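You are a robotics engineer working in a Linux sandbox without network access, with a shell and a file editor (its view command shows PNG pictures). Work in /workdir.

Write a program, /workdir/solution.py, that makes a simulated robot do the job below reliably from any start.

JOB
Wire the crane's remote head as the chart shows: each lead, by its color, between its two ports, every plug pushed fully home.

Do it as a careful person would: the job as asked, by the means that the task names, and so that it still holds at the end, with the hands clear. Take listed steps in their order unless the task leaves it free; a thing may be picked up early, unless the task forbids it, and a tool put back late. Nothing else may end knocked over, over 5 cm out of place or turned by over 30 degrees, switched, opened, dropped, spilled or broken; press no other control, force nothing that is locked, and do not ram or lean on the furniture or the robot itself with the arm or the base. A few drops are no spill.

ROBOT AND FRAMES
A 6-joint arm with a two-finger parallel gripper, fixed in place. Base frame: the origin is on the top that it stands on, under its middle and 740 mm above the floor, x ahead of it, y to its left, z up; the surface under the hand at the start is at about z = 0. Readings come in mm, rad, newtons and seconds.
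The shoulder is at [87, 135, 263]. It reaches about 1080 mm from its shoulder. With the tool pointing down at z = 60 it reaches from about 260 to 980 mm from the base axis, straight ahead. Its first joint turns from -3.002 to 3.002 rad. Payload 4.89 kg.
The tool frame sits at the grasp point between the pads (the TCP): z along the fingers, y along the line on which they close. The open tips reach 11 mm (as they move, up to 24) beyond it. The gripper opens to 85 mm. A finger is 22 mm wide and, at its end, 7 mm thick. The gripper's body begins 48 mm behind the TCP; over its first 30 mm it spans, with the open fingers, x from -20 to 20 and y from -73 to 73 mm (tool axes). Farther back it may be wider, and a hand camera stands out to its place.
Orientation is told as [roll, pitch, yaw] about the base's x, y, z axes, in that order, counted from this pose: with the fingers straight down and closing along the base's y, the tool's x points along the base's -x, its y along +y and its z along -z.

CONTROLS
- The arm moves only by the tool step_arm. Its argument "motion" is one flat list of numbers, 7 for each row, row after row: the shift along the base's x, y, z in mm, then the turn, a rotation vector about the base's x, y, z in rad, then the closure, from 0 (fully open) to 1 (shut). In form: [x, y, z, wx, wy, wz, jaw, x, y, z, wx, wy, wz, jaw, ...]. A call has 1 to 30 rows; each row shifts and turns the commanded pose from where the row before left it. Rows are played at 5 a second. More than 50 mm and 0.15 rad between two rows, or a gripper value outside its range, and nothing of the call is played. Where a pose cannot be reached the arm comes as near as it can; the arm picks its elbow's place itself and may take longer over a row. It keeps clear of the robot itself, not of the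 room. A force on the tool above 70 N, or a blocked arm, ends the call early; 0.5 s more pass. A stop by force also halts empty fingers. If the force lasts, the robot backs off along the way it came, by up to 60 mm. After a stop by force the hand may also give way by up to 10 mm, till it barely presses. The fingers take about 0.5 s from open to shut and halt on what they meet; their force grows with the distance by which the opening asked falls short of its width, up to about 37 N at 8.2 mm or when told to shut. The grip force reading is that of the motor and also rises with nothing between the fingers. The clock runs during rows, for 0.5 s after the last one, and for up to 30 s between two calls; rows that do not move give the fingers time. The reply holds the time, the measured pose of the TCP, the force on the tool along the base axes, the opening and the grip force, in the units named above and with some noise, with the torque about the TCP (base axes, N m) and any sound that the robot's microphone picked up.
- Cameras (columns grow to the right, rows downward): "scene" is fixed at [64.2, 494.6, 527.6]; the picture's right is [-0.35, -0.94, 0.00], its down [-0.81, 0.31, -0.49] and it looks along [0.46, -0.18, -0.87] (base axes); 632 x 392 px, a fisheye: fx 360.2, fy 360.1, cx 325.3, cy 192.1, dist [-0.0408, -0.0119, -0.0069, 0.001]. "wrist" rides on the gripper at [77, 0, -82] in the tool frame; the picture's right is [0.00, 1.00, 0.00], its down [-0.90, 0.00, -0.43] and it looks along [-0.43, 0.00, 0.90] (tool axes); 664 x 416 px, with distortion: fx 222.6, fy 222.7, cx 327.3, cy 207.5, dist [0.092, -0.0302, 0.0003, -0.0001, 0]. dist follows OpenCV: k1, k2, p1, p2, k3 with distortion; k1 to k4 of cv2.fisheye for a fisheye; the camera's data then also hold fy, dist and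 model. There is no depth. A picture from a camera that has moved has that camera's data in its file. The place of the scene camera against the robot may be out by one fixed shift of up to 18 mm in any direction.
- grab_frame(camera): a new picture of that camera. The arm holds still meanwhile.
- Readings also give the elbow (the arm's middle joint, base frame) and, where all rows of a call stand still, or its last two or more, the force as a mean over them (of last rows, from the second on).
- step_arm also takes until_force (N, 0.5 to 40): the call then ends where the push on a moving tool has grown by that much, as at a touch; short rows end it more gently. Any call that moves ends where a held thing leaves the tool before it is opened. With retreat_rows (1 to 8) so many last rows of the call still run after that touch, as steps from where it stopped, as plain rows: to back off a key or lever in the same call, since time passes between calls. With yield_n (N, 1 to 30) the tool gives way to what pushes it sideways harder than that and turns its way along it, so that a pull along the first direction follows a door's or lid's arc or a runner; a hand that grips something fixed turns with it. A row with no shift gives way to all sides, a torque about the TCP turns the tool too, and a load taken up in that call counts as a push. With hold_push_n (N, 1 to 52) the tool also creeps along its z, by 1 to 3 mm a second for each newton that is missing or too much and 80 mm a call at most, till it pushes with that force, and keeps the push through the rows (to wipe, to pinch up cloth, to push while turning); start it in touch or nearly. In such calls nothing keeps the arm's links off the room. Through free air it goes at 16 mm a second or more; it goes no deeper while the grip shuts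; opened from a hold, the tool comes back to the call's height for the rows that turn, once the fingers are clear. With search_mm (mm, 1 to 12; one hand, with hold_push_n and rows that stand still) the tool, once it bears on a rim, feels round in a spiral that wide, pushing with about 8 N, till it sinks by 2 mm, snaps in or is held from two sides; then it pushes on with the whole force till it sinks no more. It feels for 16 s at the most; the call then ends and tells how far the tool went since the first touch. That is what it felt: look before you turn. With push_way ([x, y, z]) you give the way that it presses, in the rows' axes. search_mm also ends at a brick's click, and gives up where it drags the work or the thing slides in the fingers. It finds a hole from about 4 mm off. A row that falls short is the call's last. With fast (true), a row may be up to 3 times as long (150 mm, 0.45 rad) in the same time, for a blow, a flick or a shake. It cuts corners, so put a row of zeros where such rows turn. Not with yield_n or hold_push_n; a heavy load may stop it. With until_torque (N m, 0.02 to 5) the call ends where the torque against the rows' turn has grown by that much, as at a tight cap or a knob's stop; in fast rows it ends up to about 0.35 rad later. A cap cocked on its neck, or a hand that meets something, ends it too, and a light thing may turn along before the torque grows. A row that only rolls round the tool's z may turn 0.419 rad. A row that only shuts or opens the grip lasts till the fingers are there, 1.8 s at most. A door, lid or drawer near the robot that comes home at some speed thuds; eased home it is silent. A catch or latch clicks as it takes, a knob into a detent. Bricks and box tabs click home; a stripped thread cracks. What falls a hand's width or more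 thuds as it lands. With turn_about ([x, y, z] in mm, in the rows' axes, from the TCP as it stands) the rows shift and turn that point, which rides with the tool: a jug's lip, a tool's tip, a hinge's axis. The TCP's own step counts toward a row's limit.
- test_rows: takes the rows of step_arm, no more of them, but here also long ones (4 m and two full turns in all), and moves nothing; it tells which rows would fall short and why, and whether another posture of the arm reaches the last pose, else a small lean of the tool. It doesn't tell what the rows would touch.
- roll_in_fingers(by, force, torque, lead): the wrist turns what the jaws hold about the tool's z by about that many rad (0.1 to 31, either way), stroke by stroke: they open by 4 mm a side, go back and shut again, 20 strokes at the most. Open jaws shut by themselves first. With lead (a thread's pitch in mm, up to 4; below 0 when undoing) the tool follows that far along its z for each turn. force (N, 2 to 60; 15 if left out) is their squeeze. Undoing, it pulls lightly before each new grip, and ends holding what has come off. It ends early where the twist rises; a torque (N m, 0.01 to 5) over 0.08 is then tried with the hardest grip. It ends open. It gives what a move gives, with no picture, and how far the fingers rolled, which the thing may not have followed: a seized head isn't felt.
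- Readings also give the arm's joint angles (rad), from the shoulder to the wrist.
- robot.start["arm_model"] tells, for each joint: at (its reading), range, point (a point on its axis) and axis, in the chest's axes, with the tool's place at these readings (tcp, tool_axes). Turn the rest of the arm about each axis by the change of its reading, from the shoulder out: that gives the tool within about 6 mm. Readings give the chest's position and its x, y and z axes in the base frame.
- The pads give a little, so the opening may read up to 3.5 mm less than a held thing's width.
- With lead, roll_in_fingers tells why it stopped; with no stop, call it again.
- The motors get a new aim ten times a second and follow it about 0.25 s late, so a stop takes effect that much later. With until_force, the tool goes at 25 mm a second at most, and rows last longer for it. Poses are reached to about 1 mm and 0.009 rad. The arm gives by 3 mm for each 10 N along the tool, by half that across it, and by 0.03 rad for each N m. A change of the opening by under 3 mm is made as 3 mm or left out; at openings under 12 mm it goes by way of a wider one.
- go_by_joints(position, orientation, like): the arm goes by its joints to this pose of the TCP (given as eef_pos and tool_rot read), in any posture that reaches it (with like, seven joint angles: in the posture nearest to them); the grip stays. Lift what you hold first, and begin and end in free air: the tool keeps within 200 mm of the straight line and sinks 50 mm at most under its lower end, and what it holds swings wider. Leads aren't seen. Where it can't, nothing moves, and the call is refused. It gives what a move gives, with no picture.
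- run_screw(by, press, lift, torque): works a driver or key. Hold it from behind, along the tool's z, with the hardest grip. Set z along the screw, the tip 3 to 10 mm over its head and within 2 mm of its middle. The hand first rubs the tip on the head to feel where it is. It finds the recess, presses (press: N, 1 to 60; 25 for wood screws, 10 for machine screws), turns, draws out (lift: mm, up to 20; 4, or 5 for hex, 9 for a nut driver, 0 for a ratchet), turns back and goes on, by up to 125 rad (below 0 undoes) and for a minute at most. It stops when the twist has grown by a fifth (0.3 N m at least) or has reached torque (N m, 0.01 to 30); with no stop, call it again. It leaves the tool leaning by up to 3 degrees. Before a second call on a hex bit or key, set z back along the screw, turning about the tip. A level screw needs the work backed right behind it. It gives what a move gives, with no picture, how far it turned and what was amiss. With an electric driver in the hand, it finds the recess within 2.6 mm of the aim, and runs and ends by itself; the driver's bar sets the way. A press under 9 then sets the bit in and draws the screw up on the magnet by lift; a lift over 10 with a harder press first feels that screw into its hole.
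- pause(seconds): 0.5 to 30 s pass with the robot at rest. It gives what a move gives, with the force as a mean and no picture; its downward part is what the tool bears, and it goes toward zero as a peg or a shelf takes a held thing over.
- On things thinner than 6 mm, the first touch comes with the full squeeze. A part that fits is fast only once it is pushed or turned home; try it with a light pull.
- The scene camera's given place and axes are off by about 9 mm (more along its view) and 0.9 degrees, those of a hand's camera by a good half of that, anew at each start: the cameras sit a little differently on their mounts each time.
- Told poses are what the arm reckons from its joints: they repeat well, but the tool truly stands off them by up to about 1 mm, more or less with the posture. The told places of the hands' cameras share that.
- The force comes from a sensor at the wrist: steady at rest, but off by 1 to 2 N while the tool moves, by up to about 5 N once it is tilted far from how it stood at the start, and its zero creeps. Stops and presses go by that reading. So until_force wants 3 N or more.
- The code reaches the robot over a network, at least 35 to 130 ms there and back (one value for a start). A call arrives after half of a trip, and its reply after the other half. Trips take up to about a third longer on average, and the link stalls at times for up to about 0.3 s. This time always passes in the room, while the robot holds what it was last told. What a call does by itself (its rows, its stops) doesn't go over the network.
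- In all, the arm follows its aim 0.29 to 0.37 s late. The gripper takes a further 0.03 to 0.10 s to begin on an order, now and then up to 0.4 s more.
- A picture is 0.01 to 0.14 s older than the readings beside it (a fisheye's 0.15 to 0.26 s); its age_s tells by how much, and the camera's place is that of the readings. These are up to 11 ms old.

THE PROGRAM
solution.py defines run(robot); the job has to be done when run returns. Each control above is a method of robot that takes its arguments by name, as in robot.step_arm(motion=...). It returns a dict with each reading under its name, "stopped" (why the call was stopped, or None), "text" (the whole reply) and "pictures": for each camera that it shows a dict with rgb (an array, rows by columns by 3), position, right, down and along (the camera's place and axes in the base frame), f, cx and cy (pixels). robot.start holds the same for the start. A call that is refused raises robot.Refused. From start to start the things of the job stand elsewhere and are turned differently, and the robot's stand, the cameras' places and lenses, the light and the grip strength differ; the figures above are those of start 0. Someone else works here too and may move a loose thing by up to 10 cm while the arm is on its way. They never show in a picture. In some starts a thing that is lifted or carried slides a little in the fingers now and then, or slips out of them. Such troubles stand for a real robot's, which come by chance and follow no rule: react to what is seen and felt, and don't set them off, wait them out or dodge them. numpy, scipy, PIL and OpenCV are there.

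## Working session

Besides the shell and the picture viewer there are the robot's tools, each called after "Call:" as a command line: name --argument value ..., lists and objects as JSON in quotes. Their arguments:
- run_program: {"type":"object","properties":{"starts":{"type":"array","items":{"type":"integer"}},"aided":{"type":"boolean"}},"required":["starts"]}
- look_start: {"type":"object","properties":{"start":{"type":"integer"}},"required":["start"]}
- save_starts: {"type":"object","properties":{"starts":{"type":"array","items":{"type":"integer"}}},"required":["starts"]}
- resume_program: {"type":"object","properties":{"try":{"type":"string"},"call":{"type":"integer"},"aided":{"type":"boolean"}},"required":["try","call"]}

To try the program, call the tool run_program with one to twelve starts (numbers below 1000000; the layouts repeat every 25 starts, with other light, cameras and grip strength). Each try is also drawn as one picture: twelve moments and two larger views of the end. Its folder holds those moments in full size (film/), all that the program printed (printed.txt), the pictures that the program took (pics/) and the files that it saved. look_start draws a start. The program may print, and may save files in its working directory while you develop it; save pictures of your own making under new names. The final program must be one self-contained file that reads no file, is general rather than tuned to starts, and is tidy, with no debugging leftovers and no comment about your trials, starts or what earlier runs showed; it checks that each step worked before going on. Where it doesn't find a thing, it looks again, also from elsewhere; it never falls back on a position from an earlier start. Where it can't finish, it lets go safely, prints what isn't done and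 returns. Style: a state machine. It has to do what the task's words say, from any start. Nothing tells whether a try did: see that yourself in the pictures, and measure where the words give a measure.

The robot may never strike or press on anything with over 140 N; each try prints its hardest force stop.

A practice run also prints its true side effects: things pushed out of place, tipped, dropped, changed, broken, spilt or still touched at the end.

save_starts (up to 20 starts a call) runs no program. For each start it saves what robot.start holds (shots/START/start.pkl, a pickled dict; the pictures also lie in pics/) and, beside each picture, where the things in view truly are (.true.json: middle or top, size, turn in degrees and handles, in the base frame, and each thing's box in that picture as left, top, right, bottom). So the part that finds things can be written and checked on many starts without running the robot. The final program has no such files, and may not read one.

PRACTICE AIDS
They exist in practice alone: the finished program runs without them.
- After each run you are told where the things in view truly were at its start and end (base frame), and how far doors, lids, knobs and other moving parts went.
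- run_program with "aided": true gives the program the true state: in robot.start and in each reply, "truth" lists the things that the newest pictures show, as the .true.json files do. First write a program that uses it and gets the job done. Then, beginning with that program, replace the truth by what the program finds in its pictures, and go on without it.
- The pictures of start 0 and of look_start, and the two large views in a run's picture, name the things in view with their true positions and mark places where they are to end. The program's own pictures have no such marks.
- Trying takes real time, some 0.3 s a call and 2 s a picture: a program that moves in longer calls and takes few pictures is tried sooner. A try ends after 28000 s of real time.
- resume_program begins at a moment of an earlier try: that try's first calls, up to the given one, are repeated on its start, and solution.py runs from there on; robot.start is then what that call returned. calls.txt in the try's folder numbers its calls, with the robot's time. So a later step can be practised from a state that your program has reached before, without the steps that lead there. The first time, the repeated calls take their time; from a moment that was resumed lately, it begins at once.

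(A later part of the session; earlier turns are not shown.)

```bash
cd /workdir && cat dev/p1_base.py dev/p2_arm.py dev/p3_rig.py dev/p4_ports.py
```

```text
"""Wires the crane's remote head: four leads, eight plugs, each pushed home in its port.

Lengths are in mm and angles in rad. The rig frame has its origin on the table under the middle
of the controller's front, u along the row of devices toward the battery, v out of the fronts.
"""
from collections import Counter
from dataclasses import dataclass, replace
from enum import Enum, auto
from functools import cache
from itertools import product

import cv2
import numpy as np
from scipy.ndimage import distance_transform_edt
from scipy.optimize import least_squares
from scipy.spatial.transform import Rotation

UP = np.array([0.0, 0.0, 1.0])
TOOL_DOWN = np.diag([-1.0, 1.0, -1.0])
FULL_OPENING = 85.0
SHOULDER = np.array([60.0, 0.0, 263.0])
UPPER_ARM, FOREARM, WRIST_OFFSET = 425.0, 392.0, 134.0
CAMERA_PLACE = np.array([77.0, 0.0, -82.0])
CAMERA_AXES = np.array([[0.0, -0.9026, -0.4305], [1.0, 0.0, 0.0], [0.0, -0.4305, 0.9026]])


def wrap(angle):
    return (angle + np.pi) % (2 * np.pi) - np.pi


def heading(angle):
    return np.array([np.cos(angle), np.sin(angle), 0.0])


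def turned(yaw, lean=0.0, roll=0.0):
    """Axes whose x points along yaw, raised by lean, and rolled about itself."""
    return Rotation.from_euler("ZYX", [yaw, -lean, roll]).as_matrix()


def ramp(value, low, high):
    return np.clip((value - low) / (high - low), 0.0, 1.0)


def finger_reach(opening):
    """How far the fingertips stand beyond the TCP."""
    return np.interp(opening, [0, 20, 40, 60, 75, 85], [24.0, 23.9, 22.6, 19.5, 15.2, 11.0])


# ---------------------------------------------------------------- camera


class View:
    """A wrist picture with the camera's pose, reckoned from the tool and the mount's error."""

    def __init__(self, picture, tcp, opening, mount):
        self.rgb = picture["rgb"]
        self.tcp = np.array(tcp, float)
        self.opening = opening
        self.mount = mount
        told = np.array([picture["right"], picture["down"], picture["along"]]).T
        self.tool = Rotation.from_matrix(told @ CAMERA_AXES.T).as_matrix()
        self.focal = np.array([picture["f"], picture["fy"]])
        self.middle = np.array([picture["cx"], picture["cy"]])
        self.dist = np.array(picture["dist"], float)

    @property
    def place(self):
        return self.tcp + self.tool @ (CAMERA_PLACE + self.mount[:3])

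    @property
    def camera_axes(self):
        return CAMERA_AXES @ cv2.Rodrigues(self.mount[3:])[0]

    def project_tool(self, points):
        """Pixels of points in the tool frame; those outside the lens's field go to (-99, -99)."""
        local = (points - CAMERA_PLACE - self.mount[:3]) @ self.camera_axes
        depth = np.maximum(local[..., 2], 1e-3)
        x, y = local[..., 0] / depth, local[..., 1] / depth
        square = x * x + y * y
        k1, k2, p1, p2, k3 = self.dist
        gain = 1 + square * (k1 + square * (k2 + square * k3))
        pixels = np.stack([x * gain + 2 * p1 * x * y + p2 * (square + 2 * x * x),
                           y * gain + 2 * p2 * x * y + p1 * (square + 2 * y * y)], -1)
        return np.where((square < 3.0)[..., None], pixels * self.focal + self.middle, -99.0)

    def project(self, points):
        return self.project_tool((points - self.tcp) @ self.tool)

    def rays(self, pixels):
        """Directions in the base frame of a grid of pixels."""
        lens = np.array([[self.focal[0], 0, self.middle[0]], [0, self.focal[1], self.middle[1]], [0, 0, 1]])
        flat = cv2.undistortPoints(np.float64(pixels).reshape(-1, 1, 2), lens, self.dist).reshape(pixels.shape)
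        return np.concatenate([flat, np.ones_like(flat[..., :1])], -1) @ (self.tool @ self.camera_axes).T

    def clear(self):
        """1 where the picture shows the room, 0 where the gripper may be in the way."""
        mask = np.ones(self.rgb.shape[:2], np.float32)
        outline = np.array([[-5, -6], [22, -6], [38, 10], [66, 48], [104, 56], [170, 84], [340, 165], [340, 250],
                            [self.opening / 2.5 - 14, 250], [-6, 55]])
        for side in (-1, 1):
            tip = self.project_tool(np.array([11, side * self.opening / 2, finger_reach(self.opening)]))
            cv2.fillPoly(mask, [np.int32(tip + outline * [side, 1])], 0)
        mask[-40:] = 0
        return mask


def sample(image, pixels, border=0.0):
    """The image's values at a row or a grid of pixels, interpolated."""
    grid = np.float32(pixels).reshape(-1, pixels.shape[-2], 2)
    values = cv2.remap(image, grid, None, cv2.INTER_LINEAR, borderValue=(border,) * 3)
    return values.reshape(pixels.shape[:-1] + image.shape[2:])


# ---------------------------------------------------------------- arm


class Arm:
    """Moves the tool by place and (yaw, lean, roll), with the yaw counted without wrapping."""

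    def __init__(self, robot):
        self.robot = robot
        self.reading = robot.start
        self.mount = np.zeros(6)
        self.closure = 1 - self.opening / FULL_OPENING
        self.aim = self.place
        self.aim_axes = self.axes
        self.angles = self.measured_angles()
        self.heard = set()  # a plug snaps as it goes home and pops as it comes out

    @property
    def place(self):
        return np.array(self.reading["eef_pos"], float)

    @property
    def axes(self):
        return Rotation.from_euler("xyz", self.reading["tool_rot"]).as_matrix()

    @property
    def opening(self):
        return self.reading["grip_width"]

    @property
    def force(self):
        return np.array(self.reading["contact_force"], float)

    def measured_angles(self):
        first, *_, last = self.reading["joint angles"]
        yaw, dip, roll = Rotation.from_matrix(self.axes).as_euler("ZYX")
        return np.array([first - last + wrap(yaw - first + last), -dip, roll])

    @staticmethod
    def free_yaw(place):
        """The yaw at which the last joint is in the middle of its range, with the tool at place."""
        x, y, _ = place - SHOULDER
        return np.arctan2(y, x) - np.arcsin(min(1.0, WRIST_OFFSET / np.hypot(x, y)))

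    @staticmethod
    def yaw_near(yaw, place):
        middle = Arm.free_yaw(place)
        return middle + wrap(yaw - middle)

    def motion(self, rows):
        return np.c_[rows, np.full(len(rows), np.clip(self.closure, 0, 1))].ravel().tolist()

    def play(self, rows, **options):
        """Plays rows of shift and turn, and keeps track of the commanded pose; False if they were cut short."""
        rows = np.array(rows, float).reshape(-1, 6)
        self.reading = self.robot.step_arm(motion=self.motion(rows), **options)
        self.heard.update(filter(self.tells, ("snap", "pop")))
        begin = self.aim
        for row in rows:
            self.aim = self.aim + row[:3]
            self.aim_axes = Rotation.from_rotvec(row[3:]).as_matrix() @ self.aim_axes
        stopped = self.reading["stopped"] or "out of reach" * self.tells("out of reach")
        way = self.aim - begin
        if "row's line" in stopped and way.any():
            self.aim = begin + way * np.dot(self.place - begin, way) / np.dot(way, way)
        lag = self.place - self.aim
        twist = Rotation.from_matrix(self.axes @ self.aim_axes.T).as_rotvec()
        share = 0.0
        if way.any() and np.linalg.norm(self.force) < 3:
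            share = 0.25 if np.linalg.norm(lag) < 4 else 1.0
        if stopped and ("row's line" not in stopped or np.linalg.norm(lag) > 3 or rows[:, 3:].any()):
            share = 1.0
        self.aim = self.aim + share * lag
        self.aim_axes = Rotation.from_rotvec(share * twist).as_matrix() @ self.aim_axes
        return not stopped

    def tells(self, words):
        return words in self.reading["text"]

    @staticmethod
    def waypoints(start, goal, step, turn):
        """Poses (place and angles in one row) that lead evenly from start to goal."""
        way = goal - start
        count = int(max(np.linalg.norm(way[:3]) / step, np.abs(way[3:]).sum() / turn)) + 1
        return np.linspace(start, goal, count + 1)[1:]

    def rows_through(self, poses, most_turn):
        rows, at, axes = [], self.aim, self.aim_axes
        for pose in poses:
            spin = Rotation.from_matrix(turned(*pose[3:]) @ axes.T).as_rotvec()
            spin *= min(1.0, most_turn / max(np.linalg.norm(spin), 1e-9))
            rows.append(np.r_[pose[:3] - at, spin])
            at, axes = pose[:3], Rotation.from_rotvec(spin).as_matrix() @ axes
        return rows

    def reaches(self, *poses):
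        """Whether the arm could go through these pairs of place and angles."""
        stops = [np.r_[self.aim, self.angles]] + [np.concatenate(pose) for pose in poses]
        poses = np.concatenate([self.waypoints(start, goal, 400, 0.7) for start, goal in zip(stops, stops[1:])])
        return "fall short" not in self.robot.test_rows(motion=self.motion(self.rows_through(poses, 1.0)))["text"]

    def move(self, place, angles=None, step=40.0, turn=0.13, **options):
        """Goes straight to a pose; False if the move was cut short.

        A long turn that heeds the force is made in parts, since the sensor's zero shifts with it.
        """
        angles = self.angles if angles is None else np.pad(np.float64(angles), (0, 3 - len(angles)))
        poses = self.waypoints(np.r_[self.aim, self.angles], np.r_[place, angles], step, turn)
        count = 6 if "until_force" in options and np.abs(angles - self.angles).sum() > 0.8 else 28
        for done in range(0, len(poses), count):
            if not self.play(self.rows_through(poses[done:done + count], 0.149) + [np.zeros(6)], **options):
                self.angles = self.measured_angles()
                return False
        self.angles = angles
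        return True

    def shift(self, offset, **options):
        return self.move(self.aim + offset, **options)

    def set_opening(self, opening):
        self.closure = 1 - opening / FULL_OPENING
        self.play(np.zeros((2, 6)))

    def look(self):
        picture = self.robot.grab_frame(camera="wrist")["pictures"]["wrist"]
        return View(picture, self.place, self.opening, self.mount)


# ---------------------------------------------------------------- the row of devices

DEVICE_TOP = 76.0
DEVICE_DEPTH = 118.0
SCREW_TABS = np.array([165.0, 0.0, -215.0, -390.0])


@dataclass
class Rig:
    origin: np.ndarray
    angle: float

    def point(self, u, v, z=0.0):
        u, v, z = (np.asarray(a, float)[..., None] for a in np.broadcast_arrays(u, v, z))
        return self.origin + u * heading(self.angle) + v * heading(self.angle + np.pi / 2) + z * UP

    def local(self, points):
        return (points - self.origin) @ turned(self.angle)

    @property
    def inward(self):
        """The yaw of a plug that points into a port."""
        return self.angle - np.pi / 2


def tints(rgb):
    """How red, green, blue and yellow each pixel is, whatever its brightness."""
    red, green, blue = cv2.split(cv2.GaussianBlur(np.float32(rgb), (0, 0), 0.6))
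    total = red + green + blue + 20
    return {"red": (red - np.maximum(green, blue)) / total,
            "green": (green - np.maximum(red, blue)) / total,
            "blue": (blue - (2 * red + green) / 3) / total,
            "yellow": (np.minimum(red, green) - blue) / total}


def find_rig(views):
    """Finds the footprints of the red battery and the blue controller; gives the rig and how well it fits."""
    cell, reach = 5.0, 50
    x, y = np.meshgrid(np.arange(-400, 1150, cell), np.arange(-1150, 1150, cell))
    grid = np.stack([x, y, np.zeros_like(x)], -1)
    layers = {"red": [], "blue": []}
    for view in views:
        tint, clear = tints(view.rgb), view.clear()
        foot, top = (view.project(grid + height * UP) for height in (6, DEVICE_TOP - 4))
        for name, levels in (("red", (0.08, 0.14)), ("blue", (0.015, 0.05))):
            coloured = ramp(tint[name], *levels) * clear
            table = ramp(tint["yellow"], 0.04, 0.08) * clear * (1 - coloured)
            layers[name].append(sample(coloured, top) * (1 - sample(table, foot)))
    agreed = {name: np.sort(layer, 0)[-2] for name, layer in layers.items()}
    offsets = np.stack(np.meshgrid(*[np.arange(-reach, reach + 1) * cell] * 2), -1)
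    best = (0.0, None)
    for angle in np.radians(np.arange(-180, 180, 4)):
        u, v = np.moveaxis(offsets @ turned(angle)[:2, :2], -1, 0)
        scores = []
        for name, middle, half in (("red", 140, 42), ("blue", -25, 89)):
            outside = np.maximum(np.abs(u - middle) - half, np.abs(v) - DEVICE_DEPTH / 2)
            top, rim = outside < 0, (outside >= 0) & (outside < 35)
            kernel = np.float32(top / top.sum() - rim / rim.sum())
            scores.append(cv2.filter2D(agreed[name], -1, kernel, borderType=cv2.BORDER_CONSTANT))
        score = np.minimum(*scores) + 0.5 * np.maximum(*scores) * (np.minimum(*scores) > 0.1)
        at = np.unravel_index(score.argmax(), score.shape)
        if score[at] > best[0]:
            origin = Rig(grid[at], angle).point(-25, DEVICE_DEPTH / 2)
            best = (score[at], Rig(origin, angle))
    return best[1], best[0]


# ---------------------------------------------------------------- ports

PORT_HEIGHT = 40.0
FACE_CELL = 0.5
LABEL_RISE = 21.3
LABELS = {"OUT": (34.8, 12.2, -0.25), "POWER": (52.4, 10.4, 0.1), "PAN": (33.4, 12.2, 0.25),
          "TILT": (34.8, 12.2, -0.2), "VIDEO": (51.0, 12.2, 0.4)}  # width, height, offset along u
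RIMS = {"red": (7.5, 7.5), "green": (13.5, 10.0), "blue": (13.5, 10.0), "white": (16.0, 6.5)}


@dataclass(frozen=True)
class Port:
    device: str
    label: str
    colour: str
    u: float

    def __str__(self):
        return f"{self.device} {self.label}"


PORTS = [Port("battery", "OUT", "red", 165), Port("controller", "POWER", "red", 60),
         Port("controller", "PAN", "green", 0), Port("controller", "TILT", "blue", -60),
         Port("head", "PAN", "green", -155), Port("head", "TILT", "blue", -215),
         Port("head", "VIDEO", "white", -275), Port("monitor", "VIDEO", "white", -390)]


def face_grid(margin=0.0):
    """Offsets (u, z) from a port's middle that cover it and its label, as seen from the front."""
    return np.meshgrid(np.arange(29 + margin, -29.1 - margin, -FACE_CELL),
                       np.arange(31 + margin, -10.1 - margin, -FACE_CELL))


def fine_detail(image):
    return cv2.GaussianBlur(image, (0, 0), 0.8) - cv2.GaussianBlur(image, (0, 0), 6)


@cache
def port_pattern(port):
    """What a port looks like: a bright rim round a dark hole, under its white label."""
    u, z = face_grid()
    word = np.zeros((200, 700), np.uint8)
    cv2.putText(word, port.label, (30, 150), cv2.FONT_HERSHEY_SIMPLEX, 4, 255, 17, cv2.LINE_AA)
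    left, top, width, height = cv2.boundingRect(word)
    wide, high, offset = LABELS[port.label]
    pixels = np.stack([left + width * (0.5 - (u - offset) / wide),
                       top + height * (0.5 - (z - LABEL_RISE) / high)], -1)
    half = np.array(RIMS[port.colour]) / 2
    edge = np.hypot(u, z) - half[0] if port.colour == "red" else np.maximum(abs(u) - half[0], abs(z) - half[1])
    hole = 1.2 * np.exp(-(edge / 0.7) ** 2) - 0.6 * (edge < -0.5)
    return fine_detail(np.float32(sample(word, pixels) / 255 + hole))


def sight_ports(view, rig, margin):
    """Where the ports show in a view, within margin of where the rig has them: [(port, pixel)]."""
    brightness, clear = np.log(np.float32(view.rgb[..., 1]) + 12), view.clear()
    sightings = []
    for port in PORTS:
        sight = rig.local(view.place) - [port.u, 0, PORT_HEIGHT]
        u, z = face_grid()
        cover = sample(clear, view.project(rig.point(port.u + u[::8, ::8], 0, PORT_HEIGHT + z[::8, ::8])))
        if cover.mean() < 0.97 or sight[1] / np.dot(sight, sight) < 0.0017:
            continue
        u, z = face_grid(margin)
        patch = sample(brightness, view.project(rig.point(port.u + u, 0, PORT_HEIGHT + z)), 4.0)
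        scores = cv2.matchTemplate(fine_detail(patch), port_pattern(port), cv2.TM_CCOEFF_NORMED)
        row, column = np.unravel_index(scores[1:-1, 1:-1].argmax(), np.array(scores.shape) - 2)
        near = scores[row:row + 3, column:column + 3]
        if near[1, 1] == near.max() and near[1, 1] > 0.4:
            peak = [at + 1 + (line[0] - line[2]) / (2 * (line[0] - 2 * line[1] + line[2]) - 1e-9)
                    for at, line in ((column, near[1]), (row, near[:, 1]))]
            du, dz = margin - FACE_CELL * np.array(peak)
            sightings.append((port, view.project(rig.point(port.u + du, 0, PORT_HEIGHT + dz))))
    return sightings


def fit_rig(views, rig, mount, margin):
    """Fits the rig's pose and the camera's mount (changed in place) to the ports in the views.

    Gives the rig and the ports whose sightings agree with it, one entry for each sighting.
    """
    sightings = [(view, sight_ports(view, rig, margin)) for view in views]
    sightings = [(view, seen) for view, seen in sightings if seen]
    if not sightings:
        return rig, []
    spread = np.array([4.0, 4.0, 4.0, 0.008, 0.008, 0.008])

    def misses(values):
        mount[:] = values[4:]
        trial = Rig(values[:3], values[3])
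        return np.concatenate([view.project(trial.point([port.u for port, _ in seen], 0, PORT_HEIGHT))
                               - [pixel for _, pixel in seen] for view, seen in sightings])

    def residuals(values):
        return np.r_[misses(values).ravel(), 0.3 * values[4:] / spread, 0.3 * values[2] / 3]

    values = np.r_[rig.origin, rig.angle, mount]
    for scale in (margin / 2, margin / 8, 0.4):
        values = least_squares(residuals, values, loss="cauchy", f_scale=max(scale, 0.4),
                               x_scale=np.r_[4, 4, 4, 0.01, spread]).x
    ports = [port for _, seen in sightings for port, _ in seen]
    return Rig(values[:3], values[3]), [port for port, miss in zip(ports, misses(values)) if np.hypot(*miss) < 1.2]
```

```bash
cd /workdir && cat dev/p5_plugs.py dev/p6_hand.py
```

```text
# ---------------------------------------------------------------- plugs and leads in pictures

COLOURS = ("red", "green", "blue", "white")
BODY_LENGTH = 32.0
BODIES = {"red": (13.0, 13.0), "green": (15.0, 14.0), "blue": (15.0, 14.0), "white": (21.0, 13.0)}
NOSES = {"red": (10.0, 5.5, 5.5), "green": (13.0, 11.7, 8.0), "blue": (13.0, 11.7, 8.0), "white": (9.0, 14.0, 4.5)}


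@dataclass(frozen=True, eq=False)
class Plug:
    """A plug by the middle of its body; the x of its axes points along the nose."""
    colour: str
    centre: np.ndarray
    yaw: float
    pitch: float = 0.0
    on_side: bool = False
    match: float = 0.0

    @property
    def axes(self):
        return turned(self.yaw, self.pitch)

    @property
    def section(self):
        """Width and height as it lies."""
        return BODIES[self.colour][::-1 if self.on_side else 1]

    def flat(self):
        """The same plug, taken to lie on its broad face."""
        return replace(self, on_side=False, centre=np.r_[self.centre[:2], BODIES[self.colour][1] / 2])

    def outlines(self):
        """Corner points of the body, the sleeve, the start of the cable and the nose."""
        rear = -BODY_LENGTH / 2
        nose, *nose_section = NOSES[self.colour]
        nose_section = nose_section[::-1 if self.on_side else 1]
        parts = [prism(rear, -rear, *np.subtract(self.section, 0.8)), cone(rear, 4.2, rear - 11, 2.8),
                 cone(rear - 11, 2.3, rear - 22, 2.3), prism(-rear, nose - rear, *nose_section)]
        axes = self.axes
        return [self.centre + part @ axes.T for part in parts]


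class Stretch(Plug):
    """A short, straight piece of a lead's cable."""
    section = (4.0, 4.0)


@cache
def prism(back, front, width, height):
    return np.array([[x, y * width / 2, z * height / 2] for x in (back, front) for y in (-1, 1) for z in (-1, 1)])


@cache
def cone(back, back_radius, front, front_radius):
    return np.array([[x, radius * np.cos(turn), radius * np.sin(turn)] for turn in np.arange(6) * np.pi / 3
                     for x, radius in ((back, back_radius), (front, front_radius))])


def depth_inside(corners, pixels):
    """How far each pixel lies inside the hull of the corners; below 0 outside."""
    hull = corners[cv2.convexHull(np.float32(corners), returnPoints=False).ravel()]
    edges = np.roll(hull, -1, 0) - hull
    normals = edges[:, ::-1] * [-1, 1] / (np.hypot(*edges.T)[:, None] + 1e-9)
    return (normals @ pixels.T - (normals * hull).sum(1)[:, None]).min(0)


def surroundings(image, mask):
    """The median of the masked pixels round each pixel of an 8-bit image."""
    nearest = distance_transform_edt(~mask[::4, ::4], return_distances=False, return_indices=True)
    return cv2.resize(np.float32(cv2.medianBlur(image[::4, ::4][tuple(nearest)], 25)), mask.shape[::-1])


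def blueness(red, blue):
    return (blue - red) / (blue + red + 60)


class Survey:
    """A view sorted by colour: maps[colour] is how surely a pixel has it; metal counts as white."""

    def __init__(self, view, rig):
        self.view = view
        self.table = self.table_mask(rig)
        self.ground = cv2.split(surroundings(view.rgb, self.table > 0.9))
        red, green, blue = cv2.split(cv2.GaussianBlur(np.float32(view.rgb), (0, 0), 0.6))
        yellow = np.float32(np.interp(green, [100, 200], [1.8, 0.55])) * np.maximum(green - blue, 0)
        self.strengths = {
            "red": ((red - green - yellow) / np.minimum(red + green + 40, 300) - 0.025) / 0.08,
            "green": ((green - np.maximum(red, blue)) / (red + green + 40) - 0.02) / 0.08,
            "blue": (blueness(red, blue) - self.least_blueness(green)) / 0.07 * ramp(blue - green, -4, 4)}
        self.maps = {colour: ramp(strength, 0, 1) for colour, strength in self.strengths.items()}
        vivid = np.maximum.reduce(list(self.maps.values()))
        pale = np.maximum(self.paleness(green, blue, vivid), 0.2 * self.outshines(blue))
        fringe = cv2.dilate(self.maps["blue"], np.ones((3, 3)))
        self.strengths["white"] = np.minimum((pale - 0.04) / 0.12, 1.6) * (1 - np.maximum(vivid, fringe))
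        self.strengths["blue"] = np.maximum(self.strengths["blue"], fringe * ramp(pale, 0.1, 0.4))
        self.maps = {colour: ramp(strength, 0, 1) for colour, strength in self.strengths.items()}
        self.bare = self.table * (1 - np.maximum.reduce(list(self.maps.values())))

    def table_mask(self, rig):
        """1 where the view shows the table in front of the devices, or what lies on it."""
        height, width = self.view.rgb.shape[:2]
        rays = self.view.rays(np.stack(np.mgrid[:height:4, :width:4][::-1], -1) + 1.5) @ turned(rig.angle)
        eye = rig.local(self.view.place)
        u, v, _ = np.moveaxis(eye + rays * (eye[2] / np.maximum(-rays[..., 2:], 1e-3)), -1, 0)
        nearest = 3 + max(0.0, -eye[1]) * DEVICE_TOP / max(eye[2] - DEVICE_TOP, 1.0)
        on_tab = (v < 27) & (np.abs(u[..., None] - SCREW_TABS).min(-1) < 14)
        ahead = (v > nearest) & (v < 520) & (u > -600) & (u < 380) & ~on_tab
        return cv2.resize(np.float32(ahead), (width, height)) * self.view.clear()

    def least_blueness(self, green):
        """Where blue begins; in the shade, white is lit by the sky, but it stays brighter than the table."""
        table_red, table_green, table_blue = self.ground
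        skylit = (blueness(table_red, table_blue) + 0.2) * ramp(green / (table_green + 1), 1.05, 1.25)
        return np.maximum(np.float32(np.interp(green, [115, 150], [0.10, 0.03])), skylit)

    def paleness(self, green, blue, vivid):
        """How much less yellow a pixel is than the table, be that in the sun or in the shade."""
        pale = (blue + 4) / (green + 4)
        bare = (self.table > 0.9) & (cv2.dilate(vivid, np.ones((5, 5))) < 0.3)
        levels = np.geomspace(12, 256, 9)
        bands = [pale[bare & (pale < 1.0) & (green >= low) & (green < high)] for low, high in zip(levels, levels[1:])]
        known = [(level, np.median(band)) for level, band in zip(1.2 * levels, bands) if len(band) > 200]
        pale = pale - np.interp(green, *zip(*known or [(0, 0.75)]))
        return pale - (surroundings(np.uint8(np.clip(128 + 250 * pale, 0, 255)), bare) - 128) / 250

    def outshines(self, blue):
        """1 where a pixel is pure white and the table round it, though it may glare, is not."""
        headroom = np.maximum(254 - self.ground[2], 1)
        return ramp((blue - self.ground[2]) / headroom, 0.7, 0.95) * ramp(headroom, 8, 16)

    def scale(self, point):
        """Pixels for each mm at a point."""
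        return self.view.focal[0] / np.linalg.norm(point - self.view.place)

    def shows(self, plug):
        """The share of a plug's corners that nothing of the robot or the devices hides."""
        return sample(self.table, self.view.project(np.concatenate(plug.outlines()[::3]))).mean()

    def blobs(self, colour, rig):
        """Places where the colour is too thick for a cable."""
        cell = 1.5
        u, v, _ = rig.local(self.view.place)
        grid = rig.point(*np.meshgrid(u + np.arange(-330, 330, cell), np.arange(max(v - 260, 0), v + 260, cell)), 8)
        flat = sample(self.maps[colour] * self.table, self.view.project(grid))
        disc = cv2.getStructuringElement(cv2.MORPH_ELLIPSE, (9, 9))
        thick = cv2.filter2D(flat, -1, disc / disc.sum())
        thick = np.uint8(thick > np.maximum(0.5, 0.75 * cv2.dilate(flat, disc)))
        count, _, stats, middles = cv2.connectedComponentsWithStats(thick)
        return [grid[round(middles[i, 1]), round(middles[i, 0])] for i in range(1, count) if 12 < stats[i, 4] < 900]


class Patch:
    """The pixels of a survey round a plug, to hold that plug's silhouette against."""

    def __init__(self, survey, plug, margin, any_yaw=False):
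        self.view = survey.view
        scale = survey.scale(plug.centre)
        stride = max(1, round(scale * (1.5 if any_yaw else 0.8)))
        corners = np.concatenate(plug.outlines()[:2] + plug.outlines()[3:])
        if any_yaw:
            corners = plug.centre + np.array([30 * heading(turn) for turn in np.arange(8) * np.pi / 4])
        corners = self.view.project(corners)
        low = np.clip(corners.min(0) - margin * scale, 0, None).astype(int)
        high = np.minimum(corners.max(0) + margin * scale + 1, survey.table.shape[::-1]).astype(int)
        pixels = np.mgrid[low[0]:max(high[0], low[0]):stride, low[1]:max(high[1], low[1]):stride].reshape(2, -1).T
        self.pixels = pixels[depth_inside(corners, pixels) > -margin * scale]
        at = self.pixels[:, 1], self.pixels[:, 0]
        strength = survey.strengths[plug.colour][at]
        core = np.hypot(*(self.pixels - self.view.project(plug.centre)).T) < 7 * scale
        level = max(0.5, np.percentile(np.r_[0, strength[core]], 60))
        self.own = ramp(strength, max(0, 0.2 * level - 0.3), 0.6 * level)
        metal = (survey.maps["white"][at] + survey.maps["blue"][at]) * (plug.colour != "white")
        self.solid = np.minimum(1, self.own + metal)
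        others = sum(survey.maps[colour][at] for colour in COLOURS if colour not in (plug.colour, "white"))
        self.weight = np.tile(survey.table[at] * stride / scale, 2)
        self.unhidden = np.tile(np.clip(1 - others, 0.25, 1), 2)

    def compare(self, plug):
        """What is expected and what is seen, of the plug's own colour and of it together with metal."""
        *coloured, nose = [ramp(depth_inside(self.view.project(part), self.pixels), -1.3, 1.3)
                           for part in plug.outlines()]
        coloured = np.maximum.reduce(coloured)
        tinted = nose * self.own * (plug.colour in ("white", "blue"))
        expected = np.r_[np.maximum(coloured, tinted), np.maximum(coloured, nose)]
        return expected * self.weight, np.r_[self.own, self.solid] * self.weight


def overlap(patches, plug):
    expected, seen = np.concatenate([patch.compare(plug) for patch in patches], 1)
    return np.minimum(expected, seen).sum() / (np.maximum(expected, seen).sum() + 1e-6)


def refine(plug, surveys, free):
    """Fits a plug's silhouette to the surveys; free says how far (x, y, z, yaw, pitch) may stray."""
    free = np.array(free, float)
    for margin in (6.0, 3.5):
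        patches, first = [Patch(survey, plug, margin) for survey in surveys], plug

        def moved(values):
            shift = values * free
            return replace(first, centre=first.centre + shift[:3], yaw=first.yaw + shift[3], pitch=first.pitch + shift[4])

        def residuals(values):
            trial = moved(values)
            resting = [(trial.centre[2] - level) / max(free[2], 1e-3), trial.pitch / max(free[4], 1e-3)] if free[2] else [0, 0]
            return np.concatenate([np.subtract(*patch.compare(trial)) * patch.unhidden for patch in patches]
                                  + [values * 0.1, resting])

        level = plug.section[1] / 2
        values = np.zeros(5)
        for _ in range(5):
            misses = residuals(values)
            slopes = np.array([(residuals(values + 0.03 * step) - misses) / 0.03 if free @ step else 0 * misses
                               for step in np.eye(5)])
            change = -np.linalg.solve(slopes @ slopes.T + 0.5 * np.eye(5), slopes @ misses)
            values += 1.3 * change
            if np.abs(change).max() < 0.02:
                break
        plug = moved(values)
    return replace(plug, match=overlap([Patch(survey, plug, 3.5) for survey in surveys], plug))


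def best_surveys(plug, surveys, count):
    """The surveys that show a plug best."""
    rated = [(survey.scale(plug.centre) * survey.shows(plug) ** 3, survey) for survey in surveys]
    rated.sort(key=lambda pair: -pair[0])
    return [survey for rating, survey in rated[:count] if rating > max(0.3, 0.6 * rated[0][0])]


def plug_at(colour, point, surveys):
    """The plug that best explains a blob of its colour, or None."""
    guess = Plug(colour, np.r_[point[:2], BODIES[colour][1] / 2], 0.0)
    surveys = best_surveys(guess, surveys, 2)
    if not surveys:
        return None
    patches = [Patch(surveys[0], guess, 2.0, any_yaw=True)]
    yaw = max(np.arange(12) * np.pi / 12, key=lambda yaw: sum(overlap(patches, replace(guess, yaw=yaw + half)) for half in (0, np.pi)))
    trials = [replace(guess, yaw=yaw + half, on_side=on_side, centre=np.r_[point[:2], BODIES[colour][1 - on_side] / 2])
              for half in (0, np.pi) for on_side in {False, colour == "white"}]
    return max((refine(trial, surveys, (4, 4, 0, 0.15, 0)) for trial in trials), key=lambda plug: plug.match)


def find_plugs(colour, surveys, rig):
    """All that may be a plug of this colour lying on the table, the surest first."""
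    points, plugs = [], []
    for survey in surveys:
        for point in survey.blobs(colour, rig):
            if all(np.linalg.norm(point - other) > 9 for other in points):
                points.append(point)
    found = [plug for point in points if (plug := plug_at(colour, point, surveys))
             and rig.local(np.concatenate(plug.outlines()[::3]))[:, 1].min() > -3]
    for plug in sorted(found, key=lambda plug: -plug.match):
        if all(np.linalg.norm(plug.centre - other.centre) > 12 for other in plugs):
            plugs.append(plug)
    return plugs


def posed(plug, surveys):
    """The plug with its height and pitch from several views, or flat on the table if that fits as well."""
    free = refine(plug, surveys, (2, 2, 3, 0.05, 0.15))
    return free if free.match > plug.match + 0.025 or abs(free.pitch) > np.radians(4) else plug


def find_stretches(colour, surveys, rig, near):
    """Stretches of cable round a point, on the table or over it, that all views agree on."""
    u, v, _ = rig.local(near)
    u, v = np.meshgrid(u + np.arange(-170, 170, 1.5), np.arange(max(v - 170, 10), v + 170, 1.5))
    stretches = []
    for height in np.arange(2, 46, 4):
        grid = rig.point(u, v, height)
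        shown, seen = np.moveaxis([[sample(layer, survey.view.project(grid)) > 0.4
                                    for layer in (survey.table, survey.maps[colour])] for survey in surveys], 1, 0)
        points = grid[((shown & seen).sum(0) >= 3) & ~(shown & ~seen).any(0)]
        for point in points[::3]:
            close = points[np.linalg.norm(points - point, axis=1) < 12]
            if len(close) < 15 or any(np.linalg.norm((point - other.centre)[:2]) < 10 for other in stretches):
                continue
            spread, ways = np.linalg.eigh(np.cov(close[:, :2].T))
            if spread[0] < 4 and spread[1] > 25:
                stretches.append(Stretch(colour, close.mean(0), np.arctan2(ways[1, 1], ways[0, 1])))
    return stretches


def starts_on_top(plug, survey):
    """Whether a cable, followed from its plug, passes over another lead before it passes under one.

    None if the cable is lost from sight before that is known.
    """
    own = survey.maps[plug.colour]
    others = np.maximum.reduce([survey.maps[colour] for colour in COLOURS if colour != plug.colour])
    turns = np.array([kink + bend * np.arange(12)
                      for kink, bend in product(np.linspace(-0.3, 0.3, 13), np.linspace(-0.08, 0.08, 5))])
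    point, yaw = np.r_[plug.centre[:2], 5] - 28 * heading(plug.yaw), plug.yaw + np.pi
    flanks, lost = [], 0
    for _ in range(110):
        ways = np.stack([np.cos(yaw + turns), np.sin(yaw + turns), 0 * turns], -1)
        arcs, aside = point + 1.5 * np.cumsum(ways, 1), np.cross(UP, ways)
        fits = sum(sample(own, survey.view.project(arcs + side * aside)) for side in (-1.5, 0, 1.5)).sum(1)
        best = np.argmax(fits - 2 * np.abs(turns).mean(1))
        point, yaw = arcs[best, 1], yaw + turns[best, 1]
        pixels = survey.view.project(point + np.outer([-7, 7, -1, 0, 1], aside[best, 1]))
        other = sample(others, pixels) > 0.5
        lost = lost + 1 if sample(own, pixels[2:]).max() < 0.3 else 0
        if lost > 6:
            return None
        if other[2:].all():
            return False
        if len(flanks) > 1 and np.any(flanks[-11:-1], 0).all():
            return True
        flanks.append(other[:2])
    return False


# ---------------------------------------------------------------- the hand among the things

# Boxes round the row, the head's camera, the screen, the joystick and the chart: u, half width, front v, top.
FIXTURES = [(-110, 330, 0, DEVICE_TOP), (-220, 80, -35, 190), (-390, 80, -80, 190), (0, 25, -62, 140),
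            (-110, 240, -140, 120), (-110, 240, -200, 240), (-110, 240, -260, 380)]
LINK_RADIUS = 52.0
WRIST_RANGE = 2.85
FINGER_WIDTH, FINGER_THICKNESS = 22.0, 7.5
# Ways to hold a plug: with the camera ahead of it or not, the hand's lean, and what speaks against it.
HOLDS = [(False, 0, 0), (False, 20, 15), (True, -33, 20), (True, -18, 30), (True, 0, 35)]
ROLLS = (0, -7, 7, -13, 13, -19, 19)


@cache
def hand_hull(opening):
    """Points on the outside of the hand and its camera, with x ahead and z up the tool."""
    tip, gap = -finger_reach(opening), opening / 2
    knuckle = np.interp(opening, [0, 40, 85], [63, 68, 74])
    outline = np.array([[11, gap + 7.5, tip], [11, gap + 10, tip + 20], [20, gap + 31, tip + 42],
                        [20, knuckle, 66], [20, knuckle, 90]])
    edge = np.concatenate([np.linspace(low, high, 6) for low, high in zip(outline, outline[1:])])
    fingers = [edge * [x, y, 1] for x in (-1, 0, 1) for y in (-1, 1)]
    body = [radius * heading(turn) + height * UP for turn in np.arange(12) * np.pi / 6
            for radius, height in ((42, 70), (42, 150), (55, 160), (55, 250))]
    camera = prism(-105, -55, 50, 40) + 97 * UP
    return np.concatenate(fingers + [body, camera])


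def arm_joints(place, axes):
    """The shoulder, the three joints of the wrist and the elbow's axis, with the tool at this pose."""
    last = place + 242 * axes[:, 2]
    left = heading(Arm.free_yaw(last) + np.pi / 2)
    link = np.cross(left, axes[:, 2])
    middle = last - 100 * link / np.linalg.norm(link)
    return SHOULDER + 7 * left, middle - 127 * left, middle, last, left


def arm_spine(place, axes):
    """Points along the forearm and the wrist."""
    shoulder, first, middle, last, left = arm_joints(place, axes)
    span = np.linalg.norm(first - shoulder)
    way = (first - shoulder) / span
    along = (UPPER_ARM ** 2 - FOREARM ** 2 + span ** 2) / (2 * span)
    elbow = shoulder + along * way + np.sqrt(max(0, UPPER_ARM ** 2 - along ** 2)) * np.cross(way, left)
    return np.concatenate([np.linspace(elbow, first, 10), np.linspace(first - 15 * left, middle, 5), [last]])


def overreach(place, angles):
    """How far a pose lies beyond the arm's easy reach."""
    shoulder, first, *_ = arm_joints(place, turned(*angles))
    return max(0.0, np.linalg.norm(first - shoulder) - (UPPER_ARM + FOREARM - 25))


def within_reach(place, angles):
    """The place, drawn toward the shoulder at its height as far as the arm needs it."""
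    way = (SHOULDER - place) * [1, 1, 0]
    return place + 1.25 * overreach(place, angles) * way / np.linalg.norm(way)


def clearance(rig, place, angles, opening, seated=()):
    """The least distance of hand and arm from the devices and the plugs seated in them, and of the arm from the table."""
    boxes = FIXTURES + [(port.u, 11, 48, PORT_HEIGHT + 8) for port in seated]
    middle, half, front, top = np.array(boxes).T[..., None]

    def beyond(points):
        u, v, z = rig.local(points).T
        return np.array([abs(u - middle) - half, v - front, z - top])

    axes = turned(*angles)
    spine = arm_spine(place, axes)
    return min(beyond(place + hand_hull(round(opening)) @ axes.T).max(0).min(),
               min(np.linalg.norm(np.maximum(beyond(spine), 0), axis=0).min(), spine[:, 2].min()) - LINK_RADIUS)


def finger_drop(axes, opening):
    """How far the lowest corner of the fingertips lies under their middle."""
    return np.abs(axes[2, :2]) @ [FINGER_WIDTH / 2, opening / 2 + FINGER_THICKNESS]


def clutter(points, surveys):
    """How surely something lies at each point: it is free if any view shows bare table behind it."""
    return 1 - np.max([sample(survey.bare, survey.view.project(points)) for survey in surveys], 0)


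def covered(points, surveys):
    """How surely something lies on the table at each point, or no view shows it."""
    shown, bare = np.moveaxis([[sample(layer, survey.view.project(points)) for layer in (survey.table, survey.bare)]
                               for survey in surveys], 1, 0)
    return np.maximum((shown - bare).max(0), 1 - shown.max(0))


def in_loop(rig, colour, point):
    """Whether a point lies where the loop of that lead will come to lie."""
    one, other = (port.u for port in PORTS if port.colour == colour)
    u, v, _ = rig.local(point)
    return np.hypot((u - (one + other) / 2) / (abs(one - other) / 2 + 45), max(0, v - 60) / 165) < 1


def in_bight(ends, point):
    """Whether a point lies within the bend of a lead whose plugs lie side by side."""
    if len(ends) < 2 or np.linalg.norm(ends[0].centre - ends[1].centre) > 80:
        return False
    yaw = ends[0].yaw + wrap(ends[1].yaw - ends[0].yaw) / 2
    ahead, beside, _ = (point - (ends[0].centre + ends[1].centre) / 2) @ turned(yaw)
    return -175 < ahead < 0 and abs(beside) < 52


def seated_plug(rig, port, gap=0.0):
    return Plug(port.colour, rig.point(port.u, BODY_LENGTH / 2 + gap, PORT_HEIGHT), rig.inward)


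@dataclass(frozen=True, eq=False)
class Hold:
    """How a plug sits between the fingers, and the hand's angles at which it is level and points as it lay."""
    offset: np.ndarray  # of its middle from the TCP, in the hand's axes
    yaw: float
    lean: float
    roll: float


@dataclass(frozen=True, eq=False)
class Grasp:
    """A way to take a plug, or a stretch of cable, by its sides from above."""
    plug: Plug
    yaw: float  # of the hand, counted without wrapping
    lean: float
    roll: float
    back: float  # of the fingertips' middle, behind the body's
    lift: float  # of the fingertips' lowest edge, over the table or what the plug lies on
    opening: float

    @property
    def angles(self):
        return np.array([self.yaw, self.lean, self.roll])

    @property
    def kind(self):
        return self.plug.colour, np.cos(self.yaw - self.plug.yaw) > 0, self.lean

    @property
    def tip(self):
        floor = max(0.0, self.plug.centre[2] - self.plug.section[1] / 2 - 3)
        height = floor + self.lift + finger_drop(turned(*self.angles), self.opening)
        return (self.plug.centre - self.back * heading(self.plug.yaw)) * [1, 1, 0] + height * UP

    @property
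    def place(self):
        return self.tip + finger_reach(self.plug.section[0]) * turned(*self.angles)[:, 2]

    @property
    def overlap(self):
        """How far the higher of the two pads reaches down the plug's side."""
        width, height = self.plug.section
        pad = self.tip[2] + width / 2 * abs(np.sin(self.roll)) - 8 * abs(np.sin(self.lean))
        return self.plug.centre[2] + height / 2 - pad

    def hold(self, place, axes):
        """The hold that results from closing the fingers at this pose; the pads centre the plug but don't roll it."""
        level = turned(self.plug.yaw) @ self.plug.axes.T @ turned(*self.angles)
        yaw, dip, roll = Rotation.from_matrix(level).as_euler("ZYX")
        return Hold((self.plug.centre - place) @ axes * [1, 0, 1], self.yaw + wrap(yaw - self.yaw), -dip, roll)

    def fouling(self, surveys):
        """About how many cubic mm of other things the fingers would meet as they sink and close."""
        reach = np.arange(self.plug.section[0] / 2 + 3.5, self.opening / 2 + FINGER_THICKNESS + 2, 2)
        swept = np.stack(np.meshgrid(np.arange(-12, 13, 2), np.r_[-reach, reach], np.arange(1, 34, 2)), -1)
        points = self.tip + swept.reshape(-1, 3) @ turned(*self.angles).T
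        return 8 * ramp(clutter(points, surveys), 0.35, 0.75).sum()


def across(yaw, lean, roll):
    """The angles of a hand, leaning and rolled by so many degrees, whose fingers close square to yaw."""
    lean, roll = np.radians([lean, roll])
    return yaw - np.arctan(np.sin(lean) * np.tan(roll)), lean, roll


def plugging_grasps(plug, swing, port_place):
    """Grasps from which the wrist can swing the plug into its port, each with what speaks against it."""
    for reverse, lean, drawback in HOLDS:
        yaw = Arm.yaw_near(plug.yaw + swing + np.pi * reverse, port_place) - swing
        if abs(yaw - Arm.free_yaw(plug.centre)) > WRIST_RANGE:
            continue
        for roll, back, lift, play in product(ROLLS, (0, 4, -3, 8), (1.5, 5.5), (15, 9)):
            grasp = Grasp(plug, *across(yaw, lean, roll), 4 - abs(lean) / 9 + back, lift, plug.section[0] + play)
            if grasp.overlap > 2.5:
                yield grasp, drawback + 6 * abs(roll) + 5 * abs(back) + 40 * (lift > 2) + 25 * (play < 12)


def moving_grasps(plug):
    """Grasps that are good enough to move the plug aside, each with what speaks against it."""
    for half, lean, roll, back, lift, play in product((0.0, np.pi), (0, 25, -25), ROLLS, (2, -6, 10, -14, 18),
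                                                      (1.0, 5.5), (9, 15)):
        yaw = Arm.yaw_near(plug.yaw + half, plug.centre)
        grasp = Grasp(plug, *across(yaw, lean, roll), back, lift, plug.section[0] + play)
        if abs(grasp.yaw - Arm.free_yaw(plug.centre)) < WRIST_RANGE and grasp.overlap > 3.5:
            yield grasp, 3 * abs(roll) + 2 * abs(lean) + 5 * abs(back - 2) + 30 * (lift > 2) + 15 * (play < 12)


def cable_grasps(stretches, near):
    """Grasps on stretches of cable, each with what speaks against it."""
    for stretch, half in product(stretches, (0.0, np.pi)):
        grasp = Grasp(stretch, Arm.yaw_near(stretch.yaw + half, stretch.centre), 0.0, 0.0, 0.0, 0.3, 22.0)
        distance = np.linalg.norm((stretch.centre - near)[:2])
        if abs(grasp.yaw - Arm.free_yaw(stretch.centre)) < WRIST_RANGE and distance > 35:
            yield grasp, 3 * distance
```

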